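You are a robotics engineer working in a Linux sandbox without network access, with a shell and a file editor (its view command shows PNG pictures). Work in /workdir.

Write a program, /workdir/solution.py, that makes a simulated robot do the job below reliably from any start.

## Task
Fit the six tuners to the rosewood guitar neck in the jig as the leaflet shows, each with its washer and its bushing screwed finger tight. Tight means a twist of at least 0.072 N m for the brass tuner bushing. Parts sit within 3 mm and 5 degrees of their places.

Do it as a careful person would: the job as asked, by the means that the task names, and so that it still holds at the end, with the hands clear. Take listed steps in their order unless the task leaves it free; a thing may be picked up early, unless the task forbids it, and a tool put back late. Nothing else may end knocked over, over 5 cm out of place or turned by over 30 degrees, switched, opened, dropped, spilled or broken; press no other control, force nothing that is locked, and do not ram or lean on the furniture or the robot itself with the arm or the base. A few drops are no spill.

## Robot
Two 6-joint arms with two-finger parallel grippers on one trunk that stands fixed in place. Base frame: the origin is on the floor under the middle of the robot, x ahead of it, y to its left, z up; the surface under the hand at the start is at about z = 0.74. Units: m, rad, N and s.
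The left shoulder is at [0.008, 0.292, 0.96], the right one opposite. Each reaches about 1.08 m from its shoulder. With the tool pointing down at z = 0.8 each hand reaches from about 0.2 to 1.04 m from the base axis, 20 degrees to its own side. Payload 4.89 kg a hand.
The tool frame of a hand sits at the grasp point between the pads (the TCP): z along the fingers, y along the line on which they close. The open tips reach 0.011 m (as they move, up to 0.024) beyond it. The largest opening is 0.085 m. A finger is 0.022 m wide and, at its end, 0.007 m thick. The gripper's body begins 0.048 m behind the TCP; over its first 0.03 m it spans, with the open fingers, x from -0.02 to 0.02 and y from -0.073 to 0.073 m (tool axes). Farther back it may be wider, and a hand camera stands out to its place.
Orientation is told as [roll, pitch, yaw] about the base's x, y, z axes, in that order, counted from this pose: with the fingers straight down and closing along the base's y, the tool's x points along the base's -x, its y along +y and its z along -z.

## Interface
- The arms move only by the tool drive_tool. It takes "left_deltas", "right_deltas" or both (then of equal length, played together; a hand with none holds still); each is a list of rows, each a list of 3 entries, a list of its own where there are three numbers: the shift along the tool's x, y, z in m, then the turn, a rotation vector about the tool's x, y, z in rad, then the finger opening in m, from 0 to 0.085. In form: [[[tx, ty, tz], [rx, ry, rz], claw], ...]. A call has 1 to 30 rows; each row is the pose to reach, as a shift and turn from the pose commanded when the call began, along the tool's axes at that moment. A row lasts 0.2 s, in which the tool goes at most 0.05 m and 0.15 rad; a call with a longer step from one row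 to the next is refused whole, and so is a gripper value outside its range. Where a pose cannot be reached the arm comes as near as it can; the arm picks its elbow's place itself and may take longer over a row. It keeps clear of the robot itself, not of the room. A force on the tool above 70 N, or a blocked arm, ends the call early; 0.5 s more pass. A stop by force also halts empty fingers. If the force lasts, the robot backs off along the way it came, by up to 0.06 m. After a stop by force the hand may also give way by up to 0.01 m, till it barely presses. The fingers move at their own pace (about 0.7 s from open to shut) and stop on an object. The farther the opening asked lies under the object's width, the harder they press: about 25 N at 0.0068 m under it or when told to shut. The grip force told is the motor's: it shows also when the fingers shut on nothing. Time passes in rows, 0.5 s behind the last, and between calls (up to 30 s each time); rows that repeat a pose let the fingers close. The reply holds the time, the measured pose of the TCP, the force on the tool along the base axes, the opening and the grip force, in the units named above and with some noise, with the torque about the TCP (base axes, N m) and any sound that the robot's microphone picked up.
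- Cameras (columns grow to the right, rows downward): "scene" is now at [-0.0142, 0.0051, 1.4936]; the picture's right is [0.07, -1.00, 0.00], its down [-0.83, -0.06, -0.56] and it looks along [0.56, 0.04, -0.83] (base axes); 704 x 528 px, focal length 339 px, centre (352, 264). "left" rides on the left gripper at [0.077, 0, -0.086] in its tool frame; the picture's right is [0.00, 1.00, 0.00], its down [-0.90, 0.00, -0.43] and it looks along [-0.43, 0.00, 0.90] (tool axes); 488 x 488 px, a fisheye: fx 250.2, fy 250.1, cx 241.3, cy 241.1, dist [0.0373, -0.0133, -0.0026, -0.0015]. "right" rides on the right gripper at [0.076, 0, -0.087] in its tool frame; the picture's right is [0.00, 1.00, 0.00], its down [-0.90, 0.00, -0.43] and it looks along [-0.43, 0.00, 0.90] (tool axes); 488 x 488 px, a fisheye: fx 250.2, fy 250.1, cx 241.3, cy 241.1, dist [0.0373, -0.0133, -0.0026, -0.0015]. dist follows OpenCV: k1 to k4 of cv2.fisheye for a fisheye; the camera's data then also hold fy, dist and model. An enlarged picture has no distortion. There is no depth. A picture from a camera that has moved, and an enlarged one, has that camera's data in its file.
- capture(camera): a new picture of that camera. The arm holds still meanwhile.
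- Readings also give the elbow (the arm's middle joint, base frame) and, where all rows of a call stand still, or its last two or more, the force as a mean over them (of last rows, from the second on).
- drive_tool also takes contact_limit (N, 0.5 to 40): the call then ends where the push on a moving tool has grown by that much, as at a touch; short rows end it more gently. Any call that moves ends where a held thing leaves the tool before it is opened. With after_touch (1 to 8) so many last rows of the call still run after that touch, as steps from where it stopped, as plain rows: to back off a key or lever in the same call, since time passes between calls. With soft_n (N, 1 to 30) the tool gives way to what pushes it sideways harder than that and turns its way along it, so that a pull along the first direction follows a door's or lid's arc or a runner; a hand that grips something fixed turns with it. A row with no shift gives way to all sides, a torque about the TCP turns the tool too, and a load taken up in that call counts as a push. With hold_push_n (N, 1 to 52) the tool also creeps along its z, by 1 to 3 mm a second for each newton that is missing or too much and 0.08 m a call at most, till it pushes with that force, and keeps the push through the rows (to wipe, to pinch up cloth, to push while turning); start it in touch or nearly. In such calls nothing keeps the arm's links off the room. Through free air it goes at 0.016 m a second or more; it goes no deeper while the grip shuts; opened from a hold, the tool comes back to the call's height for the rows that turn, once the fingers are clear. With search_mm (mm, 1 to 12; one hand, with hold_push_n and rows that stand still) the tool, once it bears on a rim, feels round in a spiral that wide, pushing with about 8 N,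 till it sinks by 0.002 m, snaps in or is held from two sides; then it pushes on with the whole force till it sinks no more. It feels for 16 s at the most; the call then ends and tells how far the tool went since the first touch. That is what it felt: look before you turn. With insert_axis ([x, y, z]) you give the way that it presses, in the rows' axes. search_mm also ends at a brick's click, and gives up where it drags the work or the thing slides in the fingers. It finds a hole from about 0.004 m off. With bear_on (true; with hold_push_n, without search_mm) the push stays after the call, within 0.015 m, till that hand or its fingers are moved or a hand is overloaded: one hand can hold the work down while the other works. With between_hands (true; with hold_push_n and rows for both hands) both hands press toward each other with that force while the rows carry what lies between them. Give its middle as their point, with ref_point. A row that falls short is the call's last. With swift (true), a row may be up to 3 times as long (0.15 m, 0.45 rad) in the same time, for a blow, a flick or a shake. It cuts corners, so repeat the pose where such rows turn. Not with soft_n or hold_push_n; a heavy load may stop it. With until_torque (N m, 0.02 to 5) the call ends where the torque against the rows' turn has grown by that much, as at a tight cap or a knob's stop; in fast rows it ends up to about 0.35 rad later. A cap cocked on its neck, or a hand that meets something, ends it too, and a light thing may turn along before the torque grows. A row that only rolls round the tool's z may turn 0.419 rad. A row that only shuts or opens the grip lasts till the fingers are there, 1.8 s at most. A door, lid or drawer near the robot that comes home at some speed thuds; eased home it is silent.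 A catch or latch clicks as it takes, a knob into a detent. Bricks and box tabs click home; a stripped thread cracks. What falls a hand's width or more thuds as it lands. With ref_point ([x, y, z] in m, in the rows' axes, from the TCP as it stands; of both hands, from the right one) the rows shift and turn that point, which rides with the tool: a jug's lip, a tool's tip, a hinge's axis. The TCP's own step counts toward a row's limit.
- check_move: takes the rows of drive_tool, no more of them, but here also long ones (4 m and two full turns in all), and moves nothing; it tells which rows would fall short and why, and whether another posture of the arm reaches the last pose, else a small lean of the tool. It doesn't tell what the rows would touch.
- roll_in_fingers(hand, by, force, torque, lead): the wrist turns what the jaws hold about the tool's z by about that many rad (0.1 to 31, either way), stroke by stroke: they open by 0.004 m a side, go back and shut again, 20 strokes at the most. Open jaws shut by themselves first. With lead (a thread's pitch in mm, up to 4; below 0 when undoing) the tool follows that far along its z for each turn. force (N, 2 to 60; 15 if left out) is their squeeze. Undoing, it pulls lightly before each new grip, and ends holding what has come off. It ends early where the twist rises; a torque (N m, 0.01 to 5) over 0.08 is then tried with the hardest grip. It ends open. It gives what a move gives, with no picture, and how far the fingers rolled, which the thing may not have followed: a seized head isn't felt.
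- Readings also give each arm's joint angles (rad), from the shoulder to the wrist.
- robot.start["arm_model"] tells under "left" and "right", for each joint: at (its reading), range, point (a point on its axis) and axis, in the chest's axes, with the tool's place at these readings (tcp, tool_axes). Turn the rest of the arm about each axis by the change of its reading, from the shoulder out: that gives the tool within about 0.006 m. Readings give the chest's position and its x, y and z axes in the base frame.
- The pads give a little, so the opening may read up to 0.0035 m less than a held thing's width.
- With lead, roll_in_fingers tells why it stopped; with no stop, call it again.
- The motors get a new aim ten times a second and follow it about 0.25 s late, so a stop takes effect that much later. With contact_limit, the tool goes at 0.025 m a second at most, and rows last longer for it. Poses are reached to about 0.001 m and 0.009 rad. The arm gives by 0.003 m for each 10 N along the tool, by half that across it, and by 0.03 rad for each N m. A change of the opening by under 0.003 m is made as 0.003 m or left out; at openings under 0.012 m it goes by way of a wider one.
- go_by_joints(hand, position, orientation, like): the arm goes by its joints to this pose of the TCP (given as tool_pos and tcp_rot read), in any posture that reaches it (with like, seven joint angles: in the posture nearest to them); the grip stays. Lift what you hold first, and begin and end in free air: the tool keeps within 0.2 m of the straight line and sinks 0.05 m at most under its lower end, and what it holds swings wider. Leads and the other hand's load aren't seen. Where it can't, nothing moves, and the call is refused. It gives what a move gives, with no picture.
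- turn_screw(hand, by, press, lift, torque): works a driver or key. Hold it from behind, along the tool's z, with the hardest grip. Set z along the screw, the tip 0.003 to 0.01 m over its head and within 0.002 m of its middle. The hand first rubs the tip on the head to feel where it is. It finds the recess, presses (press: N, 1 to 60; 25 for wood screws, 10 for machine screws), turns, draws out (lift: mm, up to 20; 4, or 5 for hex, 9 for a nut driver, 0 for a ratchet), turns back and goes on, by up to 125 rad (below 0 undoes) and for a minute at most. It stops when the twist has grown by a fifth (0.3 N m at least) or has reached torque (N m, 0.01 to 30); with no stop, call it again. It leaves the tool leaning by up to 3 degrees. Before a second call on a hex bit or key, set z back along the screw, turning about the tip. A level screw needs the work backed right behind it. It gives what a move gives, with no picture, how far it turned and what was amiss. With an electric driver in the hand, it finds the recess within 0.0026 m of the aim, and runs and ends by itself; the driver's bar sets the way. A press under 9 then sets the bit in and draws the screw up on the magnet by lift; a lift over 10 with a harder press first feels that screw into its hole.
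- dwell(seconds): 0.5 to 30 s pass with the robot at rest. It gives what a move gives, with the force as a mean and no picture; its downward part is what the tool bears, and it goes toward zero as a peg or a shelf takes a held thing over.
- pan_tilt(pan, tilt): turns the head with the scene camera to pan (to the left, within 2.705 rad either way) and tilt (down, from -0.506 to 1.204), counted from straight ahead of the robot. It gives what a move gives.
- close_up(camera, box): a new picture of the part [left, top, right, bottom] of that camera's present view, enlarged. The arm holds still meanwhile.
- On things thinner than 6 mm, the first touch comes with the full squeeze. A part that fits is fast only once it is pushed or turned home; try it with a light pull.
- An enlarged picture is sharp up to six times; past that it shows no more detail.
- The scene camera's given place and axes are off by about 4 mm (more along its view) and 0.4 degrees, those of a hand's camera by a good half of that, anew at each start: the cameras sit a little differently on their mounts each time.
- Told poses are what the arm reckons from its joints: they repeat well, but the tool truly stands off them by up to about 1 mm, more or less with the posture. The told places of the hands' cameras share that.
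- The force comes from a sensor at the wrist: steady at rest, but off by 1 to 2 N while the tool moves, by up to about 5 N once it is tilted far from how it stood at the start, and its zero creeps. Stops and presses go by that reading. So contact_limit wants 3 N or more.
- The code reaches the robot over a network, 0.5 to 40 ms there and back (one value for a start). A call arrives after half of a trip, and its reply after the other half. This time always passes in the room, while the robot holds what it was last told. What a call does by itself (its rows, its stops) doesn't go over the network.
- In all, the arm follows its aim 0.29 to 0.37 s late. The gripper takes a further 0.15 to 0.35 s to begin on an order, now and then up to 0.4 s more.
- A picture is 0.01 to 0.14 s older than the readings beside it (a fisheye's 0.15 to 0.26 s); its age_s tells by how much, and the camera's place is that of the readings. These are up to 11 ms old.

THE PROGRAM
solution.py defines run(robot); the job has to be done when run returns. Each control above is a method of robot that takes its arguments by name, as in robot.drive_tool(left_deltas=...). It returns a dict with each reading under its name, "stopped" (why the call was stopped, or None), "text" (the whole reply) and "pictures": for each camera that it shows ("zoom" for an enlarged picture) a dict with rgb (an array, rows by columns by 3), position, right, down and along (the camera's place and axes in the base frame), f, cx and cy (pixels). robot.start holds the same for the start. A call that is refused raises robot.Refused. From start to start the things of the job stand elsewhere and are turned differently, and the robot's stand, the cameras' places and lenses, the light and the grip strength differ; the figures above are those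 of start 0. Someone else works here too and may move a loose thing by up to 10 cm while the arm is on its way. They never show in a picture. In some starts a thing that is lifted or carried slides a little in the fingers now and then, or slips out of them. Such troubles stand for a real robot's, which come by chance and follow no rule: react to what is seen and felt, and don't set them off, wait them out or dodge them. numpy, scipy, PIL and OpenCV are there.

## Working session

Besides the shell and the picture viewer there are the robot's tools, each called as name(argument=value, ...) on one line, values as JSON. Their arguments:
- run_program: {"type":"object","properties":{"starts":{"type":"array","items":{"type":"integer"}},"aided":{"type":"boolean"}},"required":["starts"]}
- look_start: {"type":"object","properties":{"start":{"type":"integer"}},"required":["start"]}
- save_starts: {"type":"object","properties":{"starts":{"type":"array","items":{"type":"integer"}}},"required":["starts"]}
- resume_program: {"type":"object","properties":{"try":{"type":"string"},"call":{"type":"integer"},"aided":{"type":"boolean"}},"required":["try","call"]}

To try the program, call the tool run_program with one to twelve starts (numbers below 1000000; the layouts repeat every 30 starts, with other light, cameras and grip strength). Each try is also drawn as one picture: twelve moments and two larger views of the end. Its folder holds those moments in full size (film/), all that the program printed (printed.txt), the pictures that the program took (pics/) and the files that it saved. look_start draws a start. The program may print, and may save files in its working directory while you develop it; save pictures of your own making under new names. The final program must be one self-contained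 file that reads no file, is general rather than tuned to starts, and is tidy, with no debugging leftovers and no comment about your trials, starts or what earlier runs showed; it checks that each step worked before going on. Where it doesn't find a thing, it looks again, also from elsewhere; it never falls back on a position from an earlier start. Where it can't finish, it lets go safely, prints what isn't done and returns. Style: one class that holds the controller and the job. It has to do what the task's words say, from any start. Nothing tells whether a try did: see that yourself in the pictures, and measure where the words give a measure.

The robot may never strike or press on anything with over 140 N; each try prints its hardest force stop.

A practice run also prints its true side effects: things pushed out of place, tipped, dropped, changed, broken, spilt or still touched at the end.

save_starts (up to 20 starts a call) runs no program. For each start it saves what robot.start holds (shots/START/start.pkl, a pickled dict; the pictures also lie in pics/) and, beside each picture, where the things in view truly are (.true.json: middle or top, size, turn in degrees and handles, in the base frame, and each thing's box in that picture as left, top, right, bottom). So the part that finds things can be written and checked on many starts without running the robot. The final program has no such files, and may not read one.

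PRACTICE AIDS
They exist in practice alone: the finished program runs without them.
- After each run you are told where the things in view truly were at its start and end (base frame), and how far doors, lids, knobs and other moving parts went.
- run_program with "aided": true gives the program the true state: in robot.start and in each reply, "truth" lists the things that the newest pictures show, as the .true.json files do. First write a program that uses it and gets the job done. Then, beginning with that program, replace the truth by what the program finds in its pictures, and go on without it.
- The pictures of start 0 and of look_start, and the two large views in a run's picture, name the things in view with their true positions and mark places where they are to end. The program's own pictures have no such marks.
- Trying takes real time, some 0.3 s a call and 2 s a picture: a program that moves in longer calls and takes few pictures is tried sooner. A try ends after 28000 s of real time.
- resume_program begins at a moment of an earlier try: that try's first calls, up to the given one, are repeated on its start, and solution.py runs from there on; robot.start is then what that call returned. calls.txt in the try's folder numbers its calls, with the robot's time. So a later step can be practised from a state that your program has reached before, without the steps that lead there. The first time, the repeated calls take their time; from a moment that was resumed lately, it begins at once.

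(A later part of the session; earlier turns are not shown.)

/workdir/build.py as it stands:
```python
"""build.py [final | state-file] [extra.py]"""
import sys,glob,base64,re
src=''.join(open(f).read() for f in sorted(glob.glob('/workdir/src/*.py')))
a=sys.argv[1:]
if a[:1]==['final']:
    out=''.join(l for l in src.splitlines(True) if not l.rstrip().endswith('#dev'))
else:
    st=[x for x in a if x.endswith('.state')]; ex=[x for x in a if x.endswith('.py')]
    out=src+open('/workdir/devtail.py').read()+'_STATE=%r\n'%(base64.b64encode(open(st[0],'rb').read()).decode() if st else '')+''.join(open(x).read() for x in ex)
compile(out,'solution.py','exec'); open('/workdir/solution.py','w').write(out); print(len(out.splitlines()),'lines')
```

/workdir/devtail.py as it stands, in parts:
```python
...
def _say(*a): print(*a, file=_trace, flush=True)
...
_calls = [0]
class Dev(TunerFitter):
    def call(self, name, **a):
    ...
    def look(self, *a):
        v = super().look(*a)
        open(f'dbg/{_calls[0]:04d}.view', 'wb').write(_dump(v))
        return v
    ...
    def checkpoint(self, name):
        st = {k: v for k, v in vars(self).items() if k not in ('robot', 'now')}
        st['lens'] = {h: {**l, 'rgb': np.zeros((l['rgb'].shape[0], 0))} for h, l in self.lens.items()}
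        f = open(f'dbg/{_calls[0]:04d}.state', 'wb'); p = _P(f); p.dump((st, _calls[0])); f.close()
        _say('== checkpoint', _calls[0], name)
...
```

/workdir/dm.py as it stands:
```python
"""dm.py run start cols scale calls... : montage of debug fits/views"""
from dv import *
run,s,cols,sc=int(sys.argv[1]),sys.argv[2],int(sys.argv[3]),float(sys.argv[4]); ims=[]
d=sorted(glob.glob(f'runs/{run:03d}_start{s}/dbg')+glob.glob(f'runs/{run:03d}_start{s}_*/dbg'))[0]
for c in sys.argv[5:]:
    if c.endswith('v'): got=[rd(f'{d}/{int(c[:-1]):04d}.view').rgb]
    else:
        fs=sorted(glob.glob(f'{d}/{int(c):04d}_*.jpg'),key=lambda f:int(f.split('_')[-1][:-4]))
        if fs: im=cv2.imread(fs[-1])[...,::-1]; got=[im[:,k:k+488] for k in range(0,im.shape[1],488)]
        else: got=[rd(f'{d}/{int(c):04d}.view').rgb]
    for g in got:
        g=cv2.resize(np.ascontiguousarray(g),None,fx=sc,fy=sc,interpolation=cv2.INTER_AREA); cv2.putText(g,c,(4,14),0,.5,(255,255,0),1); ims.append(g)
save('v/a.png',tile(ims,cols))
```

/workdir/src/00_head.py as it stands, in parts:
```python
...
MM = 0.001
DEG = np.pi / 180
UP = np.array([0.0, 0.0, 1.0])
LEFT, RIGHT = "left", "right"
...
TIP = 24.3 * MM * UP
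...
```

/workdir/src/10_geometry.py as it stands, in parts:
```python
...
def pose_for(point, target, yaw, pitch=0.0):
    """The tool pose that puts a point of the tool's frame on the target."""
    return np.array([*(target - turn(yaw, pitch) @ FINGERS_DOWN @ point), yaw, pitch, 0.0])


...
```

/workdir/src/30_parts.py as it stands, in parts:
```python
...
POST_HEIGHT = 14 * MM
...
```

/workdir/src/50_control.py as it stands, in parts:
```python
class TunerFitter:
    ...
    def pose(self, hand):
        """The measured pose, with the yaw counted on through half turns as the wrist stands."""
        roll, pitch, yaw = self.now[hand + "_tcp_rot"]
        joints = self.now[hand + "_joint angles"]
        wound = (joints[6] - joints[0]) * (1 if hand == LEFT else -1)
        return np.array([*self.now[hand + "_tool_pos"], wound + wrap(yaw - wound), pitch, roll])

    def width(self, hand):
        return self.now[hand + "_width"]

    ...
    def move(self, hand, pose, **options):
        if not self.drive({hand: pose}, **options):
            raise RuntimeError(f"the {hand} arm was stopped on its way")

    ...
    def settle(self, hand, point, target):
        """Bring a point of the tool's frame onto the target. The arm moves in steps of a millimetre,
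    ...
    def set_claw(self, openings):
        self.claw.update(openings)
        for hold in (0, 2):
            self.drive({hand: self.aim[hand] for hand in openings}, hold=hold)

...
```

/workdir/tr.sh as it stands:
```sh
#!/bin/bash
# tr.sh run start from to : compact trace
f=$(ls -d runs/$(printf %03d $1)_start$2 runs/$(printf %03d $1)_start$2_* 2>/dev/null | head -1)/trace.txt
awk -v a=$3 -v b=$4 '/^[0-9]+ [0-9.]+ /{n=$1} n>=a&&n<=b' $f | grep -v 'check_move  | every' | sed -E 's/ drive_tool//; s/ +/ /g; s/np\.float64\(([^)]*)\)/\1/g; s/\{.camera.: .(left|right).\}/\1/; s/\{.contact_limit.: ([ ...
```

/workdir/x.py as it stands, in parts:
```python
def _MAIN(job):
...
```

```bash
cd /workdir && ./tr.sh 21 0 343 400 620; python3 dm.py 21 0 3 0.8 $(ls runs/021_start0/dbg/*.view | tail -3 | sed 's/.*\/0*//; s/.view//')
```

```text
356 496.6 l [462.7 111.4 851.3 -2. -2. 2. ] w22.1 g0.0 F[0.2, -1.0, 0.2] M[0.17, 0.03, -0.01] 
357 497.9 l [462.7 111.3 834. -0. -2. 2. ] w22.1 g0.0 F[0.5, 0.1, 0.6] M[-0.01, 0.06, 0.01] 
358 499.1 l [462.9 111.5 834. 0. 15. -16. ] w22.1 g0.0 F[-0.1, -0.7, 0.6] M[0.14, -0.02, 0.01] 
== checkpoint 358 at
359 520.6 roll_in_fingers {'hand': 'left', 'by': 12, 'force': 15, 'torque': 0.1, 'lead': 0.75} l [463.5 110.9 835. 171. 24. -14. ] w0.0 g20.5 F[-0.4, -0.3, 1.0] M[0.07, -0.03, 0.0] | fingers rolled: 2.967 strokes: 2 stopped: the grip shut on nothing
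360 520.6 close_up left
T [(' washer', [0.463, 0.11, 0.799], -92.0, 0, [0.798, 0.799]), (' washer', [0.462, 0.155, 0.799], -90.0, 0, [0.798, 0.799]), ('bushing', [0.463, 0.111, 0.801], -81.0, 0, [0.793, 0.808])]
361 522.8 roll_in_fingers {'hand': 'left', 'by': 12, 'force': 15, 'torque': 0.1, 'lead': 0.75} l [463.5 110.9 835. 171. 24. -14. ] w0.0 g20.3 F[-0.3, -0.2, 0.8] M[0.06, -0.03, -0.01] | fingers rolled: 0.0 strokes: 0 stopped: the jaws are shut, and hold nothing
362 522.8 close_up left
T [(' washer', [0.463, 0.11, 0.799], -92.0, 0, [0.798, 0.799]), (' washer', [0.462, 0.155, 0.799], -90.0, 0, [0.798, 0.799]), ('bushing', [0.463, 0.111, 0.801], -81.0, 0, [0.793, 0.808])]
363 525.0 roll_in_fingers {'hand': 'left', 'by': 12, 'force': 15, 'torque': 0.1, 'lead': 0.75} l [463.5 110.9 835. 171. 24. -14. ] w0.0 g20.3 F[-0.1, -0.2, 0.5] M[0.06, 0.01, -0.01] | fingers rolled: 0.0 strokes: 0 stopped: the jaws are shut, and hold nothing
364 525.0 close_up left
T [(' washer', [0.463, 0.11, 0.799], -92.0, 0, [0.798, 0.799]), (' washer', [0.462, 0.155, 0.799], -90.0, 0, [0.798, 0.799]), ('bushing', [0.463, 0.111, 0.801], -81.0, 0, [0.793, 0.808])]
== checkpoint 364 rolled
```

View /workdir/v/a.png

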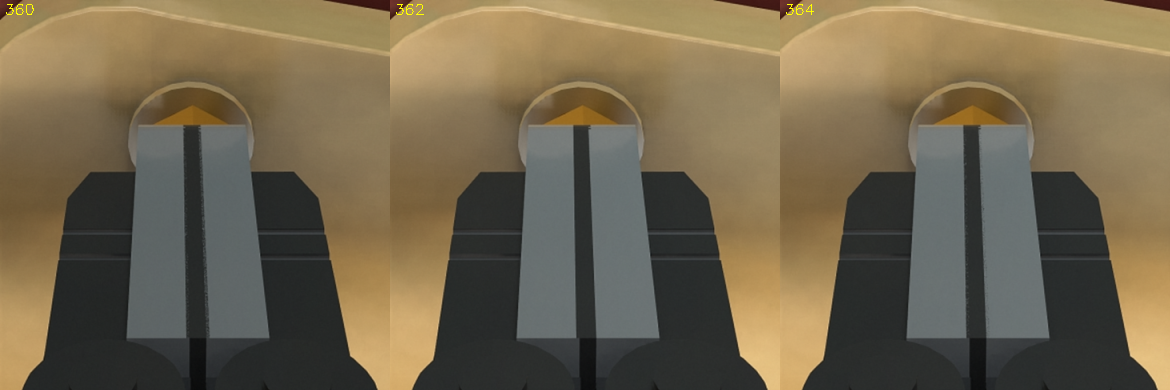

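```bash
cd /workdir && python3 - <<'E'
s=open('/workdir/x.py').read().split('rd_top=np')[1]
open('/workdir/x.py','w').write('''def _MAIN(job):
    self=job; held,top,grasp,upright=job.stash
    top=rd_top; seat=top-POST_HEIGHT*UP
    job.aim[LEFT]=job.pose(LEFT); job.claw[LEFT]=22*MM; _calls[0]=355
    self.move(LEFT,pose_for(TIP,top+15*MM*UP,0.0))
    for k in range(5):
        self.move(LEFT,pose_for(TIP,seat+4.2*MM*UP,self.aim[LEFT][3]),hold=2)
        self.settle(LEFT,TIP,seat+4.2*MM*UP)
        r=self.call('roll_in_fingers',hand=LEFT,by=11.8,force=15,torque=0.1,lead=0.75)
        self.aim[LEFT]=self.pose(LEFT); self.claw[LEFT]=self.width(LEFT)
        self.look(LEFT,top,0.015)
        if r['stopped']: _say(r['text'][-700:], {k:v for k,v in r.items() if not k.startswith(('left','right','chest','head','text','pict','truth'))}); break
    self.checkpoint('rolled')
rd_top=np'''+s)
E
python3 build.py runs/019_start0/dbg/0342.state x.py
```

```text
1213 lines
```

resume_program(try="020_start0", call=355, aided=true)

```text
start 0: the program ran to its end; ended at 628 s after 17 calls; force stops 0; side effects: none; picture: runs/022_start0/film.png
truly, at the start (base frame, m): rosewood guitar neck middle [0.614, -0.071, 0.783], turned -90.0 degrees; bass side tuner middle [0.599, 0.339, 0.768], turned -39.0 degrees; tuner washer middle [0.394, -0.05, 0.758], turned -90.0 degrees; bass side tuner middle [0.4, 0.371, 0.768], turned -179.0 degrees; tuner washer middle [0.394, -0.094, 0.758], turned -90.0 degrees; bass side tuner middle [0.408, 0.252, 0.768], turned 21.0 degrees; tuner washer middle [0.394, -0.138, 0.758], turned -90.0 degrees; treble side tuner middle [0.346, 0.239, 0.768], turned -103.0 degrees; tuner washer middle [0.394, -0.182, 0.758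], turned -90.0 degrees; treble side tuner middle [0.346, 0.345, 0.768], turned 105.0 degrees; tuner washer middle [0.394, -0.226, 0.758], turned -90.0 degrees; treble side tuner middle [0.347, 0.396, 0.768], turned -92.0 degrees; tuner washer middle [0.394, -0.27, 0.758], turned -90.0 degrees; brass tuner bushing middle [0.394, 0.18, 0.755], turned 171.0 degrees; brass tuner bushing middle [0.421, -0.08, 0.755], turned 1.0 degrees; brass tuner bushing middle [0.372, 0.068, 0.755], turned -153.0 degrees
truly, at the end (base frame, m): rosewood guitar neck middle [0.487, -0.071, 0.792], turned -90.0 degrees; bass side tuner middle [0.45, 0.195, 0.792], turned -91.0 degrees; tuner washer middle [0.463, 0.111, 0.799], turned -103.0 degrees; bass side tuner middle [0.45, 0.151, 0.792], turned -90.0 degrees; bass side tuner middle [0.45, 0.108, 0.792], turned -93.0 degrees; tuner washer middle [0.394, -0.138, 0.758], turned -90.0 degrees; treble side tuner middle [0.523, 0.151, 0.792], turned -89.0 degrees; tuner washer middle [0.394, -0.182, 0.758], turned -90.0 degrees; treble side tuner middle [0.523, 0.108, 0.792], turned -89.0 degrees; tuner washer middle [0.394, -0.226, 0.758], turned -90.0 degrees; treble side tuner middle [0.523, 0.196, 0.792], turned -90.0 degrees; tuner washer middle [0.394, -0.27, 0.758], turned -90.0 degrees; brass tuner bushing middle [0.394, 0.18, 0.755], turned 171.0 degrees; brass tuner bushing middle [0.463, 0.111, 0.798], turned -95.0 degrees; brass tuner bushing middle [0.372, 0.068, 0.755], turned -154.0 degrees; brass tuner bushing middle [0.338, 0.079, 0.755], turned 98.0 degrees
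```

```bash
cd /workdir && ./tr.sh 22 0 343 400 820 | sed "s/{'hand[^}]*}//; s/(' washer', \[0.462, 0.155[^)]*), //" | grep -v close_up; python3 dm.py 22 0 4 0.7 $(ls runs/022_start0/dbg/*.view | tail -4 | sed 's/.*\/0*//; s/.view//')
```

```text
356 496.6 l [462.8 111.4 851.1 0. -2. 2. ] w22.1 g0.1 F[0.0, -0.7, -0.1] M[0.12, 0.02, -0.01] 
357 497.9 l [462.4 111.3 826.3 0. -2. 2. ] w22.1 g0.2 F[-0.1, 0.4, 0.5] M[-0.04, -0.03, 0.01] 
358 499.2 l [462.5 111.6 826.5 0. 7. -16. ] w22.1 g0.1 F[0.2, 0.0, 0.7] M[0.03, 0.03, 0.01] 
359 540.9 roll_in_fingers  l [ 463.8 111.9 826.2 -2386. -12. -7. ] w19.3 g0.1 F[0.5, -0.4, 0.3] M[0.07, 0.08, 0.0] | fingers rolled: 11.798 strokes: 5
T [(' washer', [0.463, 0.111, 0.799], -101.0, 0, [0.798, 0.799]), ('bushing', [0.463, 0.111, 0.8], 134.0, 0, [0.792, 0.807])]
361 542.2 l [ 462.7 110.8 826.4 -2386. -3. 3. ] w19.3 g0.0 F[0.1, -0.4, 0.1] M[0.07, 0.02, 0.0] 
362 543.5 l [ 462.8 110.8 826.2 -2386. -11. -14. ] w19.3 g0.1 F[0.0, -0.4, 0.5] M[0.08, 0.01, -0.01] 
363 593.5 roll_in_fingers  l [ 464.2 110.7 825.9 -1616. 14. -14. ] w19.3 g0.2 F[-0.2, -0.6, 0.9] M[0.11, -0.03, -0.01] | fingers rolled: 11.798 strokes: 5
T [(' washer', [0.463, 0.111, 0.799], -102.0, 0, [0.798, 0.799]), ('bushing', [0.463, 0.111, 0.798], 178.0, 0, [0.791, 0.805])]
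365 594.8 l [ 462.6 110.7 827. -1616. 0. 2. ] w19.3 g0.1 F[-0.3, -0.1, 0.7] M[0.02, -0.05, -0.02] 
366 596.1 l [ 461.9 110.6 826.9 -1616. 7. -16. ] w19.3 g0.1 F[0.3, -0.4, 0.9] M[0.09, 0.04, -0.02] 
367 597.4 l [ 462.7 110.8 826.8 -1614. 17. 21. ] w19.3 g0.2 F[-0.1, -0.2, 1.1] M[0.06, 0.0, -0.01] 
368 598.6 l [ 461.9 110.9 826.8 -1616. 7. -14. ] w19.3 g0.1 F[0.3, 0.1, 0.6] M[0.01, 0.06, -0.01] 
369 599.9 l [ 462.9 110.9 826.6 -1616. 0. 12. ] w19.3 g0.0 F[-0.2, -0.4, 1.0] M[0.06, -0.03, 0.0] 
370 601.2 l [ 461.7 110.9 826.8 -1616. 0. 21. ] w19.3 g0.0 F[0.0, -0.9, 0.7] M[0.13, -0.01, -0.02] 
371 628.0 roll_in_fingers  l [ 462.6 110.5 826.3 -2347. 14. 16. ] w18.8 g0.1 F[0.3, -0.6, 0.5] M[0.11, 0.05, -0.02] | fingers rolled: 4.014 strokes: 3 stopped: the twist at the wrist rose to the torque asked for
T [(' washer', [0.463, 0.111, 0.799], -103.0, 0, [0.798, 0.799]), ('bushing', [0.463, 0.111, 0.798], -95.0, 0, [0.79, 0.805])]
th: 0.0188
left_finger_force: 0.1
left_joint angles: [0.393, 0.312, 0.0, 2.122, 2.454, 1.578, -1.955]
left_elbow: [0.1781, 0.3639, 1.364]
right_tool_pos: [0.7, -0.4394, 1.0794]
right_tcp_rot: [-0.004, 0.004, 0.002]
right_wrist_force: [-0.3, -0.1, 0.3]
right_mean force: [-0.31, -0.19, 0.36]
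right_moment: [0.01, -0.06, 0.02]
right_width: 0.0689
right_finger_force: 0.1
right_joint angles: [-0.239, 0.328, 0.0, 1.347, 1.672, 1.574, -0.243]
right_elbow: [0.1949, -0.446, 1.3618]
chest position: [0.0, -0.0001, 0.96]
chest axes: [[1.0, 0.0, 0.0], [0.0, 1.0, 0.0], [0.0, 0.0, 1.0]]
head pan, tilt: [0.002, 1.0]
fingers rolled: 4.014
strokes: 3
stopped: the twist at the wrist rose to the torque asked for {'stopped': 'the twist at the wrist rose to the torque asked for', 'clock': 628.0, 'fingers rolled': 4.014, 'strokes': 3}
== checkpoint 372 rolled
```

```bash
cd /workdir && cat > x.py <<'E'
def _MAIN(job):
    self=job
    self.set_claw({LEFT:0.0})
    for k in range(26):
        self.move(LEFT,self.aim[LEFT]+[0,0,0,-0.0175*(1 if k<14 else 3),0,0],hold=4)
        r=job.robot.capture(camera='left') if k%2 else job.now
        t=[(t['yaw']) for t in r.get('truth',[]) if t['centre'][2]>.78 and 'neck' not in t['name'] and abs(t['centre'][1]-.11)<.01 and t['centre'][0]<.48]
        _say('>>',k,round(job.pose(LEFT)[3]/DEG,1),job.now['left_moment'][2],job.width(LEFT),t,[x for x in job.now if 'mean' in x and k==0],job.now.get('sound',''))
E
python3 build.py runs/022_start0/dbg/0372.state x.py
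```

```text
1207 lines
```

resume_program(try="022_start0", call=372, aided=true)

```text
start 0: the program ran to its end; ended at 674 s after 41 calls; force stops 0; side effects: tuner bushing is still touched; picture: runs/023_start0/film.png
truly, at the start (base frame, m): rosewood guitar neck middle [0.614, -0.071, 0.783], turned -90.0 degrees; bass side tuner middle [0.599, 0.339, 0.768], turned -39.0 degrees; tuner washer middle [0.394, -0.05, 0.758], turned -90.0 degrees; bass side tuner middle [0.4, 0.371, 0.768], turned -179.0 degrees; tuner washer middle [0.394, -0.094, 0.758], turned -90.0 degrees; bass side tuner middle [0.408, 0.252, 0.768], turned 21.0 degrees; tuner washer middle [0.394, -0.138, 0.758], turned -90.0 degrees; treble side tuner middle [0.346, 0.239, 0.768], turned -103.0 degrees; tuner washer middle [0.394, -0.182, 0.758], turned -90.0 degrees; treble side tuner middle [0.346, 0.345, 0.768], turned 105.0 degrees; tuner washer middle [0.394, -0.226, 0.758], turned -90.0 degrees; treble side tuner middle [0.347, 0.396, 0.768], turned -92.0 degrees; tuner washer middle [0.394, -0.27, 0.758], turned -90.0 degrees; brass tuner bushing middle [0.394, 0.18, 0.755], turned 171.0 degrees; brass tuner bushing middle [0.421, -0.08, 0.755], turned 1.0 degrees; brass tuner bushing middle [0.372, 0.068, 0.755], turned -153.0 degrees
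truly, at the end (base frame, m): rosewood guitar neck middle [0.487, -0.071, 0.792], turned -90.0 degrees; bass side tuner middle [0.45, 0.195, 0.792], turned -91.0 degrees; tuner washer middle [0.463, 0.111, 0.799], turned -107.0 degrees; bass side tuner middle [0.45, 0.151, 0.792], turned -90.0 degrees; tuner washer middle [0.463, 0.155, 0.799], turned -90.0 degrees; bass side tuner middle [0.45, 0.108, 0.792], turned -93.0 degrees; tuner washer middle [0.394, -0.138, 0.758], turned -90.0 degrees; treble side tuner middle [0.523, 0.151, 0.792], turned -89.0 degrees; tuner washer middle [0.394, -0.182, 0.758], turned -90.0 degrees; treble side tuner middle [0.523, 0.108, 0.792], turned -89.0 degrees; tuner washer middle [0.394, -0.226, 0.758], turned -90.0 degrees; treble side tuner middle [0.524, 0.195, 0.792], turned -90.0 degrees; tuner washer middle [0.394, -0.27, 0.758], turned -90.0 degrees; brass tuner bushing middle [0.394, 0.18, 0.755], turned 171.0 degrees; brass tuner bushing middle [0.463, 0.111, 0.798], turned -126.0 degrees; brass tuner bushing middle [0.372, 0.068, 0.755], turned -153.0 degrees
```

```bash
cd /workdir && grep '>>' runs/023_start0/trace.txt; grep -i -E 'crack|sound|heard' runs/023_start0/trace.txt | head -3 | cut -c1-300
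```

```text
>> 0 -135.4 0.04 0.0129 [-103.0, -93.0, -96.0] ['left_mean force', 'right_mean force'] 
>> 1 -136.3 0.04 0.0129 [-103.0, -93.0, -97.0] [] 
>> 2 -137.3 0.03 0.0129 [-103.0, -93.0, -98.0] [] 
>> 3 -138.2 0.05 0.0129 [-104.0, -93.0, -99.0] [] 
>> 4 -139.2 0.04 0.0129 [-104.0, -93.0, -100.0] [] 
>> 5 -140.1 0.04 0.0129 [-104.0, -93.0, -101.0] [] 
>> 6 -141.3 0.03 0.0129 [-104.0, -93.0, -102.0] [] 
>> 7 -142.2 0.04 0.0129 [-104.0, -93.0, -103.0] [] 
>> 8 -143.2 0.04 0.0129 [-104.0, -93.0, -104.0] [] 
>> 9 -144.1 0.03 0.0129 [-104.0, -93.0, -105.0] [] 
>> 10 -145.2 0.04 0.0129 [-104.0, -93.0, -106.0] [] 
>> 11 -146.1 0.04 0.0129 [-105.0, -93.0, -107.0] [] 
>> 12 -147.1 0.02 0.0129 [-105.0, -93.0, -108.0] [] 
>> 13 -148.2 0.05 0.0129 [-105.0, -93.0, -109.0] [] 
>> 14 -151.1 0.06 0.0129 [-105.0, -93.0, -112.0] [] 
>> 15 -154.1 0.05 0.0129 [-105.0, -93.0, -115.0] [] 
>> 16 -157.1 0.05 0.0129 [-105.0, -93.0, -118.0] [] 
>> 17 -160.2 0.08 0.0129 [-106.0, -93.0, -121.0] [] 
>> 18 -163.1 0.06 0.0132 [-106.0, -93.0, -122.0] [] 
>> 19 -166.1 0.06 0.0132 [-106.0, -93.0, -123.0] [] 
>> 20 -169.2 0.11 0.0132 [-106.0, -93.0, -124.0] [] 
>> 21 -172.3 0.06 0.0137 [-106.0, -93.0, -124.0] [] 
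>> 22 -175.4 0.06 0.0137 [-106.0, -93.0, -125.0] [] 
>> 23 -178.3 0.07 0.0137 [-107.0, -93.0, -125.0] [] 
>> 24 -181.3 0.05 0.0137 [-107.0, -93.0, -125.0] [] 
>> 25 -184.5 0.05 0.0137 [-107.0, -93.0, -126.0] [] 
```

```bash
cd /workdir && cat > x.py <<'E'
def _MAIN(job):
    self=job; seat=job.stash[1]-POST_HEIGHT*UP
    for tq in (0.1,0.1,0.12,0.12,0.15,0.15,0.2,0.2,0.25,0.3,0.4,0.5,0.7):
        self.move(LEFT,pose_for(TIP,seat+3.3*MM*UP,self.aim[LEFT][3]),hold=2)
        r=self.call('roll_in_fingers',hand=LEFT,by=6,force=30,torque=tq,lead=0.5)
        self.aim[LEFT]=self.pose(LEFT); self.claw[LEFT]=self.width(LEFT)
        c=job.robot.capture(camera='left')
        t=[(t['yaw']) for t in c.get('truth',[]) if t['centre'][2]>.78 and 'neck' not in t['name'] and abs(t['centre'][1]-.11)<.01 and t['centre'][0]<.48]
        _say('>>',tq,t,r['clock'],r['text'].split('head pan')[1].split('\n',1)[1].replace('\n',' '))
E
python3 build.py runs/022_start0/dbg/0372.state x.py
```

```text
1208 lines
```

resume_program(try="022_start0", call=372, aided=true)

```text
start 0: the program ran to its end; ended at 895 s after 39 calls; force stops 0; side effects: none; picture: runs/024_start0/film.png
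truly, at the start (base frame, m): rosewood guitar neck middle [0.614, -0.071, 0.783], turned -90.0 degrees; bass side tuner middle [0.599, 0.339, 0.768], turned -39.0 degrees; tuner washer middle [0.394, -0.05, 0.758], turned -90.0 degrees; bass side tuner middle [0.4, 0.371, 0.768], turned -179.0 degrees; tuner washer middle [0.394, -0.094, 0.758], turned -90.0 degrees; bass side tuner middle [0.408, 0.252, 0.768], turned 21.0 degrees; tuner washer middle [0.394, -0.138, 0.758], turned -90.0 degrees; treble side tuner middle [0.346, 0.239, 0.768], turned -103.0 degrees; tuner washer middle [0.394, -0.182, 0.758], turned -90.0 degrees; treble side tuner middle [0.346, 0.345, 0.768], turned 105.0 degrees; tuner washer middle [0.394, -0.226, 0.758], turned -90.0 degrees; treble side tuner middle [0.347, 0.396, 0.768], turned -92.0 degrees; tuner washer middle [0.394, -0.27, 0.758], turned -90.0 degrees; brass tuner bushing middle [0.394, 0.18, 0.755], turned 171.0 degrees; brass tuner bushing middle [0.421, -0.08, 0.755], turned 1.0 degrees; brass tuner bushing middle [0.372, 0.068, 0.755], turned -153.0 degrees
truly, at the end (base frame, m): rosewood guitar neck middle [0.487, -0.071, 0.792], turned -90.0 degrees; bass side tuner middle [0.45, 0.195, 0.792], turned -90.0 degrees; tuner washer middle [0.463, 0.111, 0.799], turned -106.0 degrees; bass side tuner middle [0.45, 0.151, 0.792], turned -89.0 degrees; tuner washer middle [0.462, 0.156, 0.799], turned -90.0 degrees; bass side tuner middle [0.45, 0.108, 0.792], turned -93.0 degrees; tuner washer middle [0.394, -0.138, 0.758], turned -90.0 degrees; treble side tuner middle [0.523, 0.151, 0.792], turned -90.0 degrees; tuner washer middle [0.394, -0.182, 0.758], turned -90.0 degrees; treble side tuner middle [0.523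, 0.108, 0.792], turned -89.0 degrees; tuner washer middle [0.394, -0.226, 0.758], turned -90.0 degrees; treble side tuner middle [0.523, 0.195, 0.792], turned -90.0 degrees; tuner washer middle [0.394, -0.27, 0.758], turned -90.0 degrees; brass tuner bushing middle [0.394, 0.18, 0.755], turned 171.0 degrees; brass tuner bushing middle [0.463, 0.111, 0.798], turned -142.0 degrees; brass tuner bushing middle [0.372, 0.068, 0.755], turned -154.0 degrees
```

```bash
cd /workdir && grep '>>' runs/024_start0/trace.txt | cut -c1-260
```

```text
>> 0.1 [-103.0, -93.0, -108.0] 641.7 fingers rolled: 0.0 strokes: 2 stopped: the twist at the wrist rose to the torque asked for
>> 0.1 [-103.0, -93.0, -113.0] 655.6 fingers rolled: 0.017 strokes: 2 stopped: the twist at the wrist rose to the torque asked for
>> 0.12 [-103.0, -93.0, -117.0] 669.4 fingers rolled: 0.0 strokes: 2 stopped: the twist at the wrist rose to the torque asked for
>> 0.12 [-103.0, -92.0, -122.0] 683.4 fingers rolled: 0.0 strokes: 2 stopped: the twist at the wrist rose to the torque asked for
>> 0.15 [-103.0, -92.0, -128.0] 705.7 fingers rolled: 0.017 strokes: 2 stopped: the twist at the wrist rose to the torque asked for
>> 0.15 [-103.0, -92.0, -131.0] 719.4 fingers rolled: 0.017 strokes: 2 stopped: the twist at the wrist rose to the torque asked for
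>> 0.2 [-103.0, -92.0, -132.0] 733.1 fingers rolled: 0.0 strokes: 2 stopped: the twist at the wrist rose to the torque asked for
>> 0.2 [-103.0, -93.0, -132.0] 746.7 fingers rolled: 0.0 strokes: 2 stopped: the twist at the wrist rose to the torque asked for
>> 0.25 [-104.0, -93.0, -135.0] 769.8 fingers rolled: 6.004 strokes: 3
>> 0.3 [-105.0, -93.0, -137.0] 803.2 fingers rolled: 6.004 strokes: 3
>> 0.4 [-105.0, -93.0, -140.0] 834.3 fingers rolled: 6.004 strokes: 3
>> 0.5 [-106.0, -93.0, -141.0] 864.1 fingers rolled: 6.004 strokes: 3
>> 0.7 [-106.0, -93.0, -142.0] 894.6 fingers rolled: 6.004 strokes: 3
```

```bash
cd /workdir && cat > x.py <<'E'
def _MAIN(job):
    self=job; seat=job.stash[1]-POST_HEIGHT*UP
    def yaws():
        c=job.robot.capture(camera='left')
        return [(t['yaw']) for t in c.get('truth',[]) if t['centre'][2]>.78 and 'neck' not in t['name'] and abs(t['centre'][1]-.11)<.01 and t['centre'][0]<.48]
    def mz(n=6): return np.array([job.call('dwell',seconds=0.5)['left_moment'][2] for _ in range(n)])
    for rnd in range(4):
        self.set_claw({LEFT:20*MM})
        y=yaws()[-1]*DEG; y=(y-0.5+np.pi/6)%(np.pi/3)-np.pi/6+0.5
        self.move(LEFT,pose_for(TIP,seat+3.0*MM*UP,y),hold=2); self.settle(LEFT,TIP,seat+3.0*MM*UP)
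        z=mz(12); _say('>> zero',z.mean().round(3),z.std().round(3))
        self.set_claw({LEFT:0.0})
        _say('>> shut',job.width(LEFT),round(mz().mean()-z.mean(),3),yaws())
        for k in range(14):
            self.move(LEFT,self.aim[LEFT]+[0,0,0,-5*DEG,0,0],hold=0)
            first=job.now['left_moment'][2]-z.mean(); m=mz()-z.mean()
            _say('>>',round(job.pose(LEFT)[3]/DEG,1),round(first,3),m[:3].mean().round(3),m[3:].mean().round(3),job.width(LEFT),job.now['left_finger_force'],yaws())
            if job.width(LEFT)>0.0128: break
E
python3 build.py runs/022_start0/dbg/0372.state x.py
```

```text
1217 lines
```

resume_program(try="022_start0", call=372, aided=true)

```text
start 0: the program ran to its end; ended at 768 s after 140 calls; force stops 0; side effects: tuner bushing is still touched; picture: runs/025_start0/film.png
truly, at the start (base frame, m): rosewood guitar neck middle [0.614, -0.071, 0.783], turned -90.0 degrees; bass side tuner middle [0.599, 0.339, 0.768], turned -39.0 degrees; tuner washer middle [0.394, -0.05, 0.758], turned -90.0 degrees; bass side tuner middle [0.4, 0.371, 0.768], turned -179.0 degrees; tuner washer middle [0.394, -0.094, 0.758], turned -90.0 degrees; bass side tuner middle [0.408, 0.252, 0.768], turned 21.0 degrees; tuner washer middle [0.394, -0.138, 0.758], turned -90.0 degrees; treble side tuner middle [0.346, 0.239, 0.768], turned -103.0 degrees; tuner washer middle [0.394, -0.182, 0.758], turned -90.0 degrees; treble side tuner middle [0.346, 0.345, 0.768], turned 105.0 degrees; tuner washer middle [0.394, -0.226, 0.758], turned -90.0 degrees; treble side tuner middle [0.347, 0.396, 0.768], turned -92.0 degrees; tuner washer middle [0.394, -0.27, 0.758], turned -90.0 degrees; brass tuner bushing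 middle [0.394, 0.18, 0.755], turned 171.0 degrees; brass tuner bushing middle [0.421, -0.08, 0.755], turned 1.0 degrees; brass tuner bushing middle [0.372, 0.068, 0.755], turned -153.0 degrees
truly, at the end (base frame, m): rosewood guitar neck middle [0.487, -0.071, 0.792], turned -90.0 degrees; bass side tuner middle [0.45, 0.196, 0.792], turned -90.0 degrees; tuner washer middle [0.463, 0.111, 0.799], turned -103.0 degrees; bass side tuner middle [0.45, 0.151, 0.792], turned -89.0 degrees; tuner washer middle [0.462, 0.156, 0.799], turned -90.0 degrees; bass side tuner middle [0.45, 0.108, 0.792], turned -93.0 degrees; tuner washer middle [0.394, -0.138, 0.758], turned -90.0 degrees; treble side tuner middle [0.523, 0.152, 0.792], turned -89.0 degrees; tuner washer middle [0.394, -0.182, 0.758], turned -90.0 degrees; treble side tuner middle [0.523, 0.108, 0.792], turned -89.0 degrees; tuner washer middle [0.394, -0.226, 0.758], turned -90.0 degrees; treble side tuner middle [0.523, 0.196, 0.792], turned -90.0 degrees; tuner washer middle [0.394, -0.27, 0.758], turned -90.0 degrees; brass tuner bushing middle [0.394, 0.18, 0.755], turned 171.0 degrees; brass tuner bushing middle [0.463, 0.111, 0.798], turned -96.0 degrees; brass tuner bushing middle [0.372, 0.068, 0.755], turned -154.0 degrees
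```

```bash
cd /workdir && grep '>>' runs/025_start0/trace.txt | cut -c1-200
```

```text
>> zero -0.012 0.004
>> shut 0.0137 0.022 [-103.0, -93.0, -95.0]
>> 20.4 0.062 0.028 0.015 0.0137 24.7 [-103.0, -93.0, -95.0]
>> zero -0.014 0.005
>> shut 0.0137 0.012 [-103.0, -93.0, -95.0]
>> 20.0 0.084 0.028 0.014 0.0137 25.0 [-103.0, -93.0, -96.0]
>> zero -0.005 0.005
>> shut 0.0137 -0.005 [-103.0, -93.0, -96.0]
>> 19.2 0.065 0.018 0.012 0.0137 24.7 [-103.0, -93.0, -96.0]
>> zero -0.012 0.004
>> shut 0.0137 -0.003 [-103.0, -93.0, -96.0]
>> 19.4 0.062 0.015 -0.005 0.0137 24.9 [-103.0, -93.0, -96.0]
```

```bash
cd /workdir && sed -i 's/y=yaws()\[-1\]\*DEG;/y=(yaws()[-1]+30)*DEG;/' x.py && python3 build.py runs/022_start0/dbg/0372.state x.py
```

```text
1217 lines
```

resume_program(try="022_start0", call=372, aided=true)

```text
start 0: the program ran to its end; ended at 839 s after 223 calls; force stops 0; side effects: tuner bushing is still touched; picture: runs/026_start0/film.png
truly, at the start (base frame, m): rosewood guitar neck middle [0.614, -0.071, 0.783], turned -90.0 degrees; bass side tuner middle [0.599, 0.339, 0.768], turned -39.0 degrees; tuner washer middle [0.394, -0.05, 0.758], turned -90.0 degrees; bass side tuner middle [0.4, 0.371, 0.768], turned -179.0 degrees; tuner washer middle [0.394, -0.094, 0.758], turned -90.0 degrees; bass side tuner middle [0.408, 0.252, 0.768], turned 21.0 degrees; tuner washer middle [0.394, -0.138, 0.758], turned -90.0 degrees; treble side tuner middle [0.346, 0.239, 0.768], turned -103.0 degrees; tuner washer middle [0.394, -0.182, 0.758], turned -90.0 degrees; treble side tuner middle [0.346, 0.345, 0.768], turned 105.0 degrees; tuner washer middle [0.394, -0.226, 0.758], turned -90.0 degrees; treble side tuner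 middle [0.347, 0.396, 0.768], turned -92.0 degrees; tuner washer middle [0.394, -0.27, 0.758], turned -90.0 degrees; brass tuner bushing middle [0.394, 0.18, 0.755], turned 171.0 degrees; brass tuner bushing middle [0.421, -0.08, 0.755], turned 1.0 degrees; brass tuner bushing middle [0.372, 0.068, 0.755], turned -153.0 degrees
truly, at the end (base frame, m): rosewood guitar neck middle [0.486, -0.071, 0.792], turned -90.0 degrees; bass side tuner middle [0.45, 0.196, 0.792], turned -91.0 degrees; tuner washer middle [0.463, 0.111, 0.799], turned -106.0 degrees; bass side tuner middle [0.45, 0.151, 0.792], turned -90.0 degrees; tuner washer middle [0.462, 0.156, 0.799], turned -90.0 degrees; bass side tuner middle [0.45, 0.108, 0.792], turned -93.0 degrees; tuner washer middle [0.394, -0.138, 0.758], turned -90.0 degrees; treble side tuner middle [0.523, 0.152, 0.792], turned -89.0 degrees; tuner washer middle [0.394, -0.182, 0.758], turned -90.0 degrees; treble side tuner middle [0.523, 0.108, 0.792], turned -89.0 degrees; tuner washer middle [0.394, -0.226, 0.758], turned -90.0 degrees; treble side tuner middle [0.523, 0.196, 0.792], turned -90.0 degrees; tuner washer middle [0.394, -0.27, 0.758], turned -90.0 degrees; brass tuner bushing middle [0.394, 0.18, 0.755], turned 171.0 degrees; brass tuner bushing middle [0.463, 0.111, 0.798], turned -136.0 degrees; brass tuner bushing middle [0.372, 0.068, 0.755], turned -154.0 degrees
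```

```bash
cd /workdir && grep '>>' runs/026_start0/trace.txt | cut -c1-200; grep -i -E 'crack|sound|heard' runs/026_start0/trace.txt | head -3 | cut -c1-300
```

```text
>> zero -0.002 0.004
>> shut 0.012 0.015 [-103.0, -92.0, -95.0]
>> 50.3 0.142 0.035 0.028 0.012 24.7 [-103.0, -92.0, -99.0]
>> 45.2 0.092 0.022 0.015 0.012 25.3 [-103.0, -93.0, -104.0]
>> 40.1 0.142 0.045 0.038 0.012 24.8 [-104.0, -93.0, -108.0]
>> 35.3 0.152 0.038 0.032 0.012 24.6 [-104.0, -93.0, -113.0]
>> 30.3 0.162 0.042 0.035 0.0123 25.0 [-104.0, -93.0, -117.0]
>> 25.4 0.182 0.052 0.055 0.0123 24.7 [-104.0, -93.0, -122.0]
>> 20.3 0.202 0.058 0.058 0.0123 24.6 [-104.0, -93.0, -126.0]
>> 15.4 0.202 0.068 0.062 0.0123 24.2 [-105.0, -93.0, -131.0]
>> 10.1 0.202 0.048 0.042 0.0129 25.1 [-105.0, -93.0, -132.0]
>> zero -0.022 0.004
>> shut 0.012 0.04 [-105.0, -93.0, -132.0]
>> 13.4 0.232 0.085 0.082 0.0123 24.6 [-105.0, -93.0, -133.0]
>> 8.1 0.222 0.078 0.072 0.0129 24.8 [-105.0, -93.0, -133.0]
>> zero 0.001 0.003
>> shut 0.012 0.021 [-105.0, -93.0, -133.0]
>> 12.4 0.179 0.039 0.036 0.0123 24.9 [-106.0, -93.0, -134.0]
>> 7.3 0.189 0.062 0.056 0.0129 24.7 [-106.0, -93.0, -135.0]
>> zero -0.007 0.004
>> shut 0.012 0.022 [-106.0, -93.0, -135.0]
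>> 10.2 0.228 0.064 0.058 0.0123 24.9 [-106.0, -93.0, -136.0]
>> 5.1 0.198 0.064 0.054 0.0129 25.5 [-106.0, -93.0, -136.0]
```

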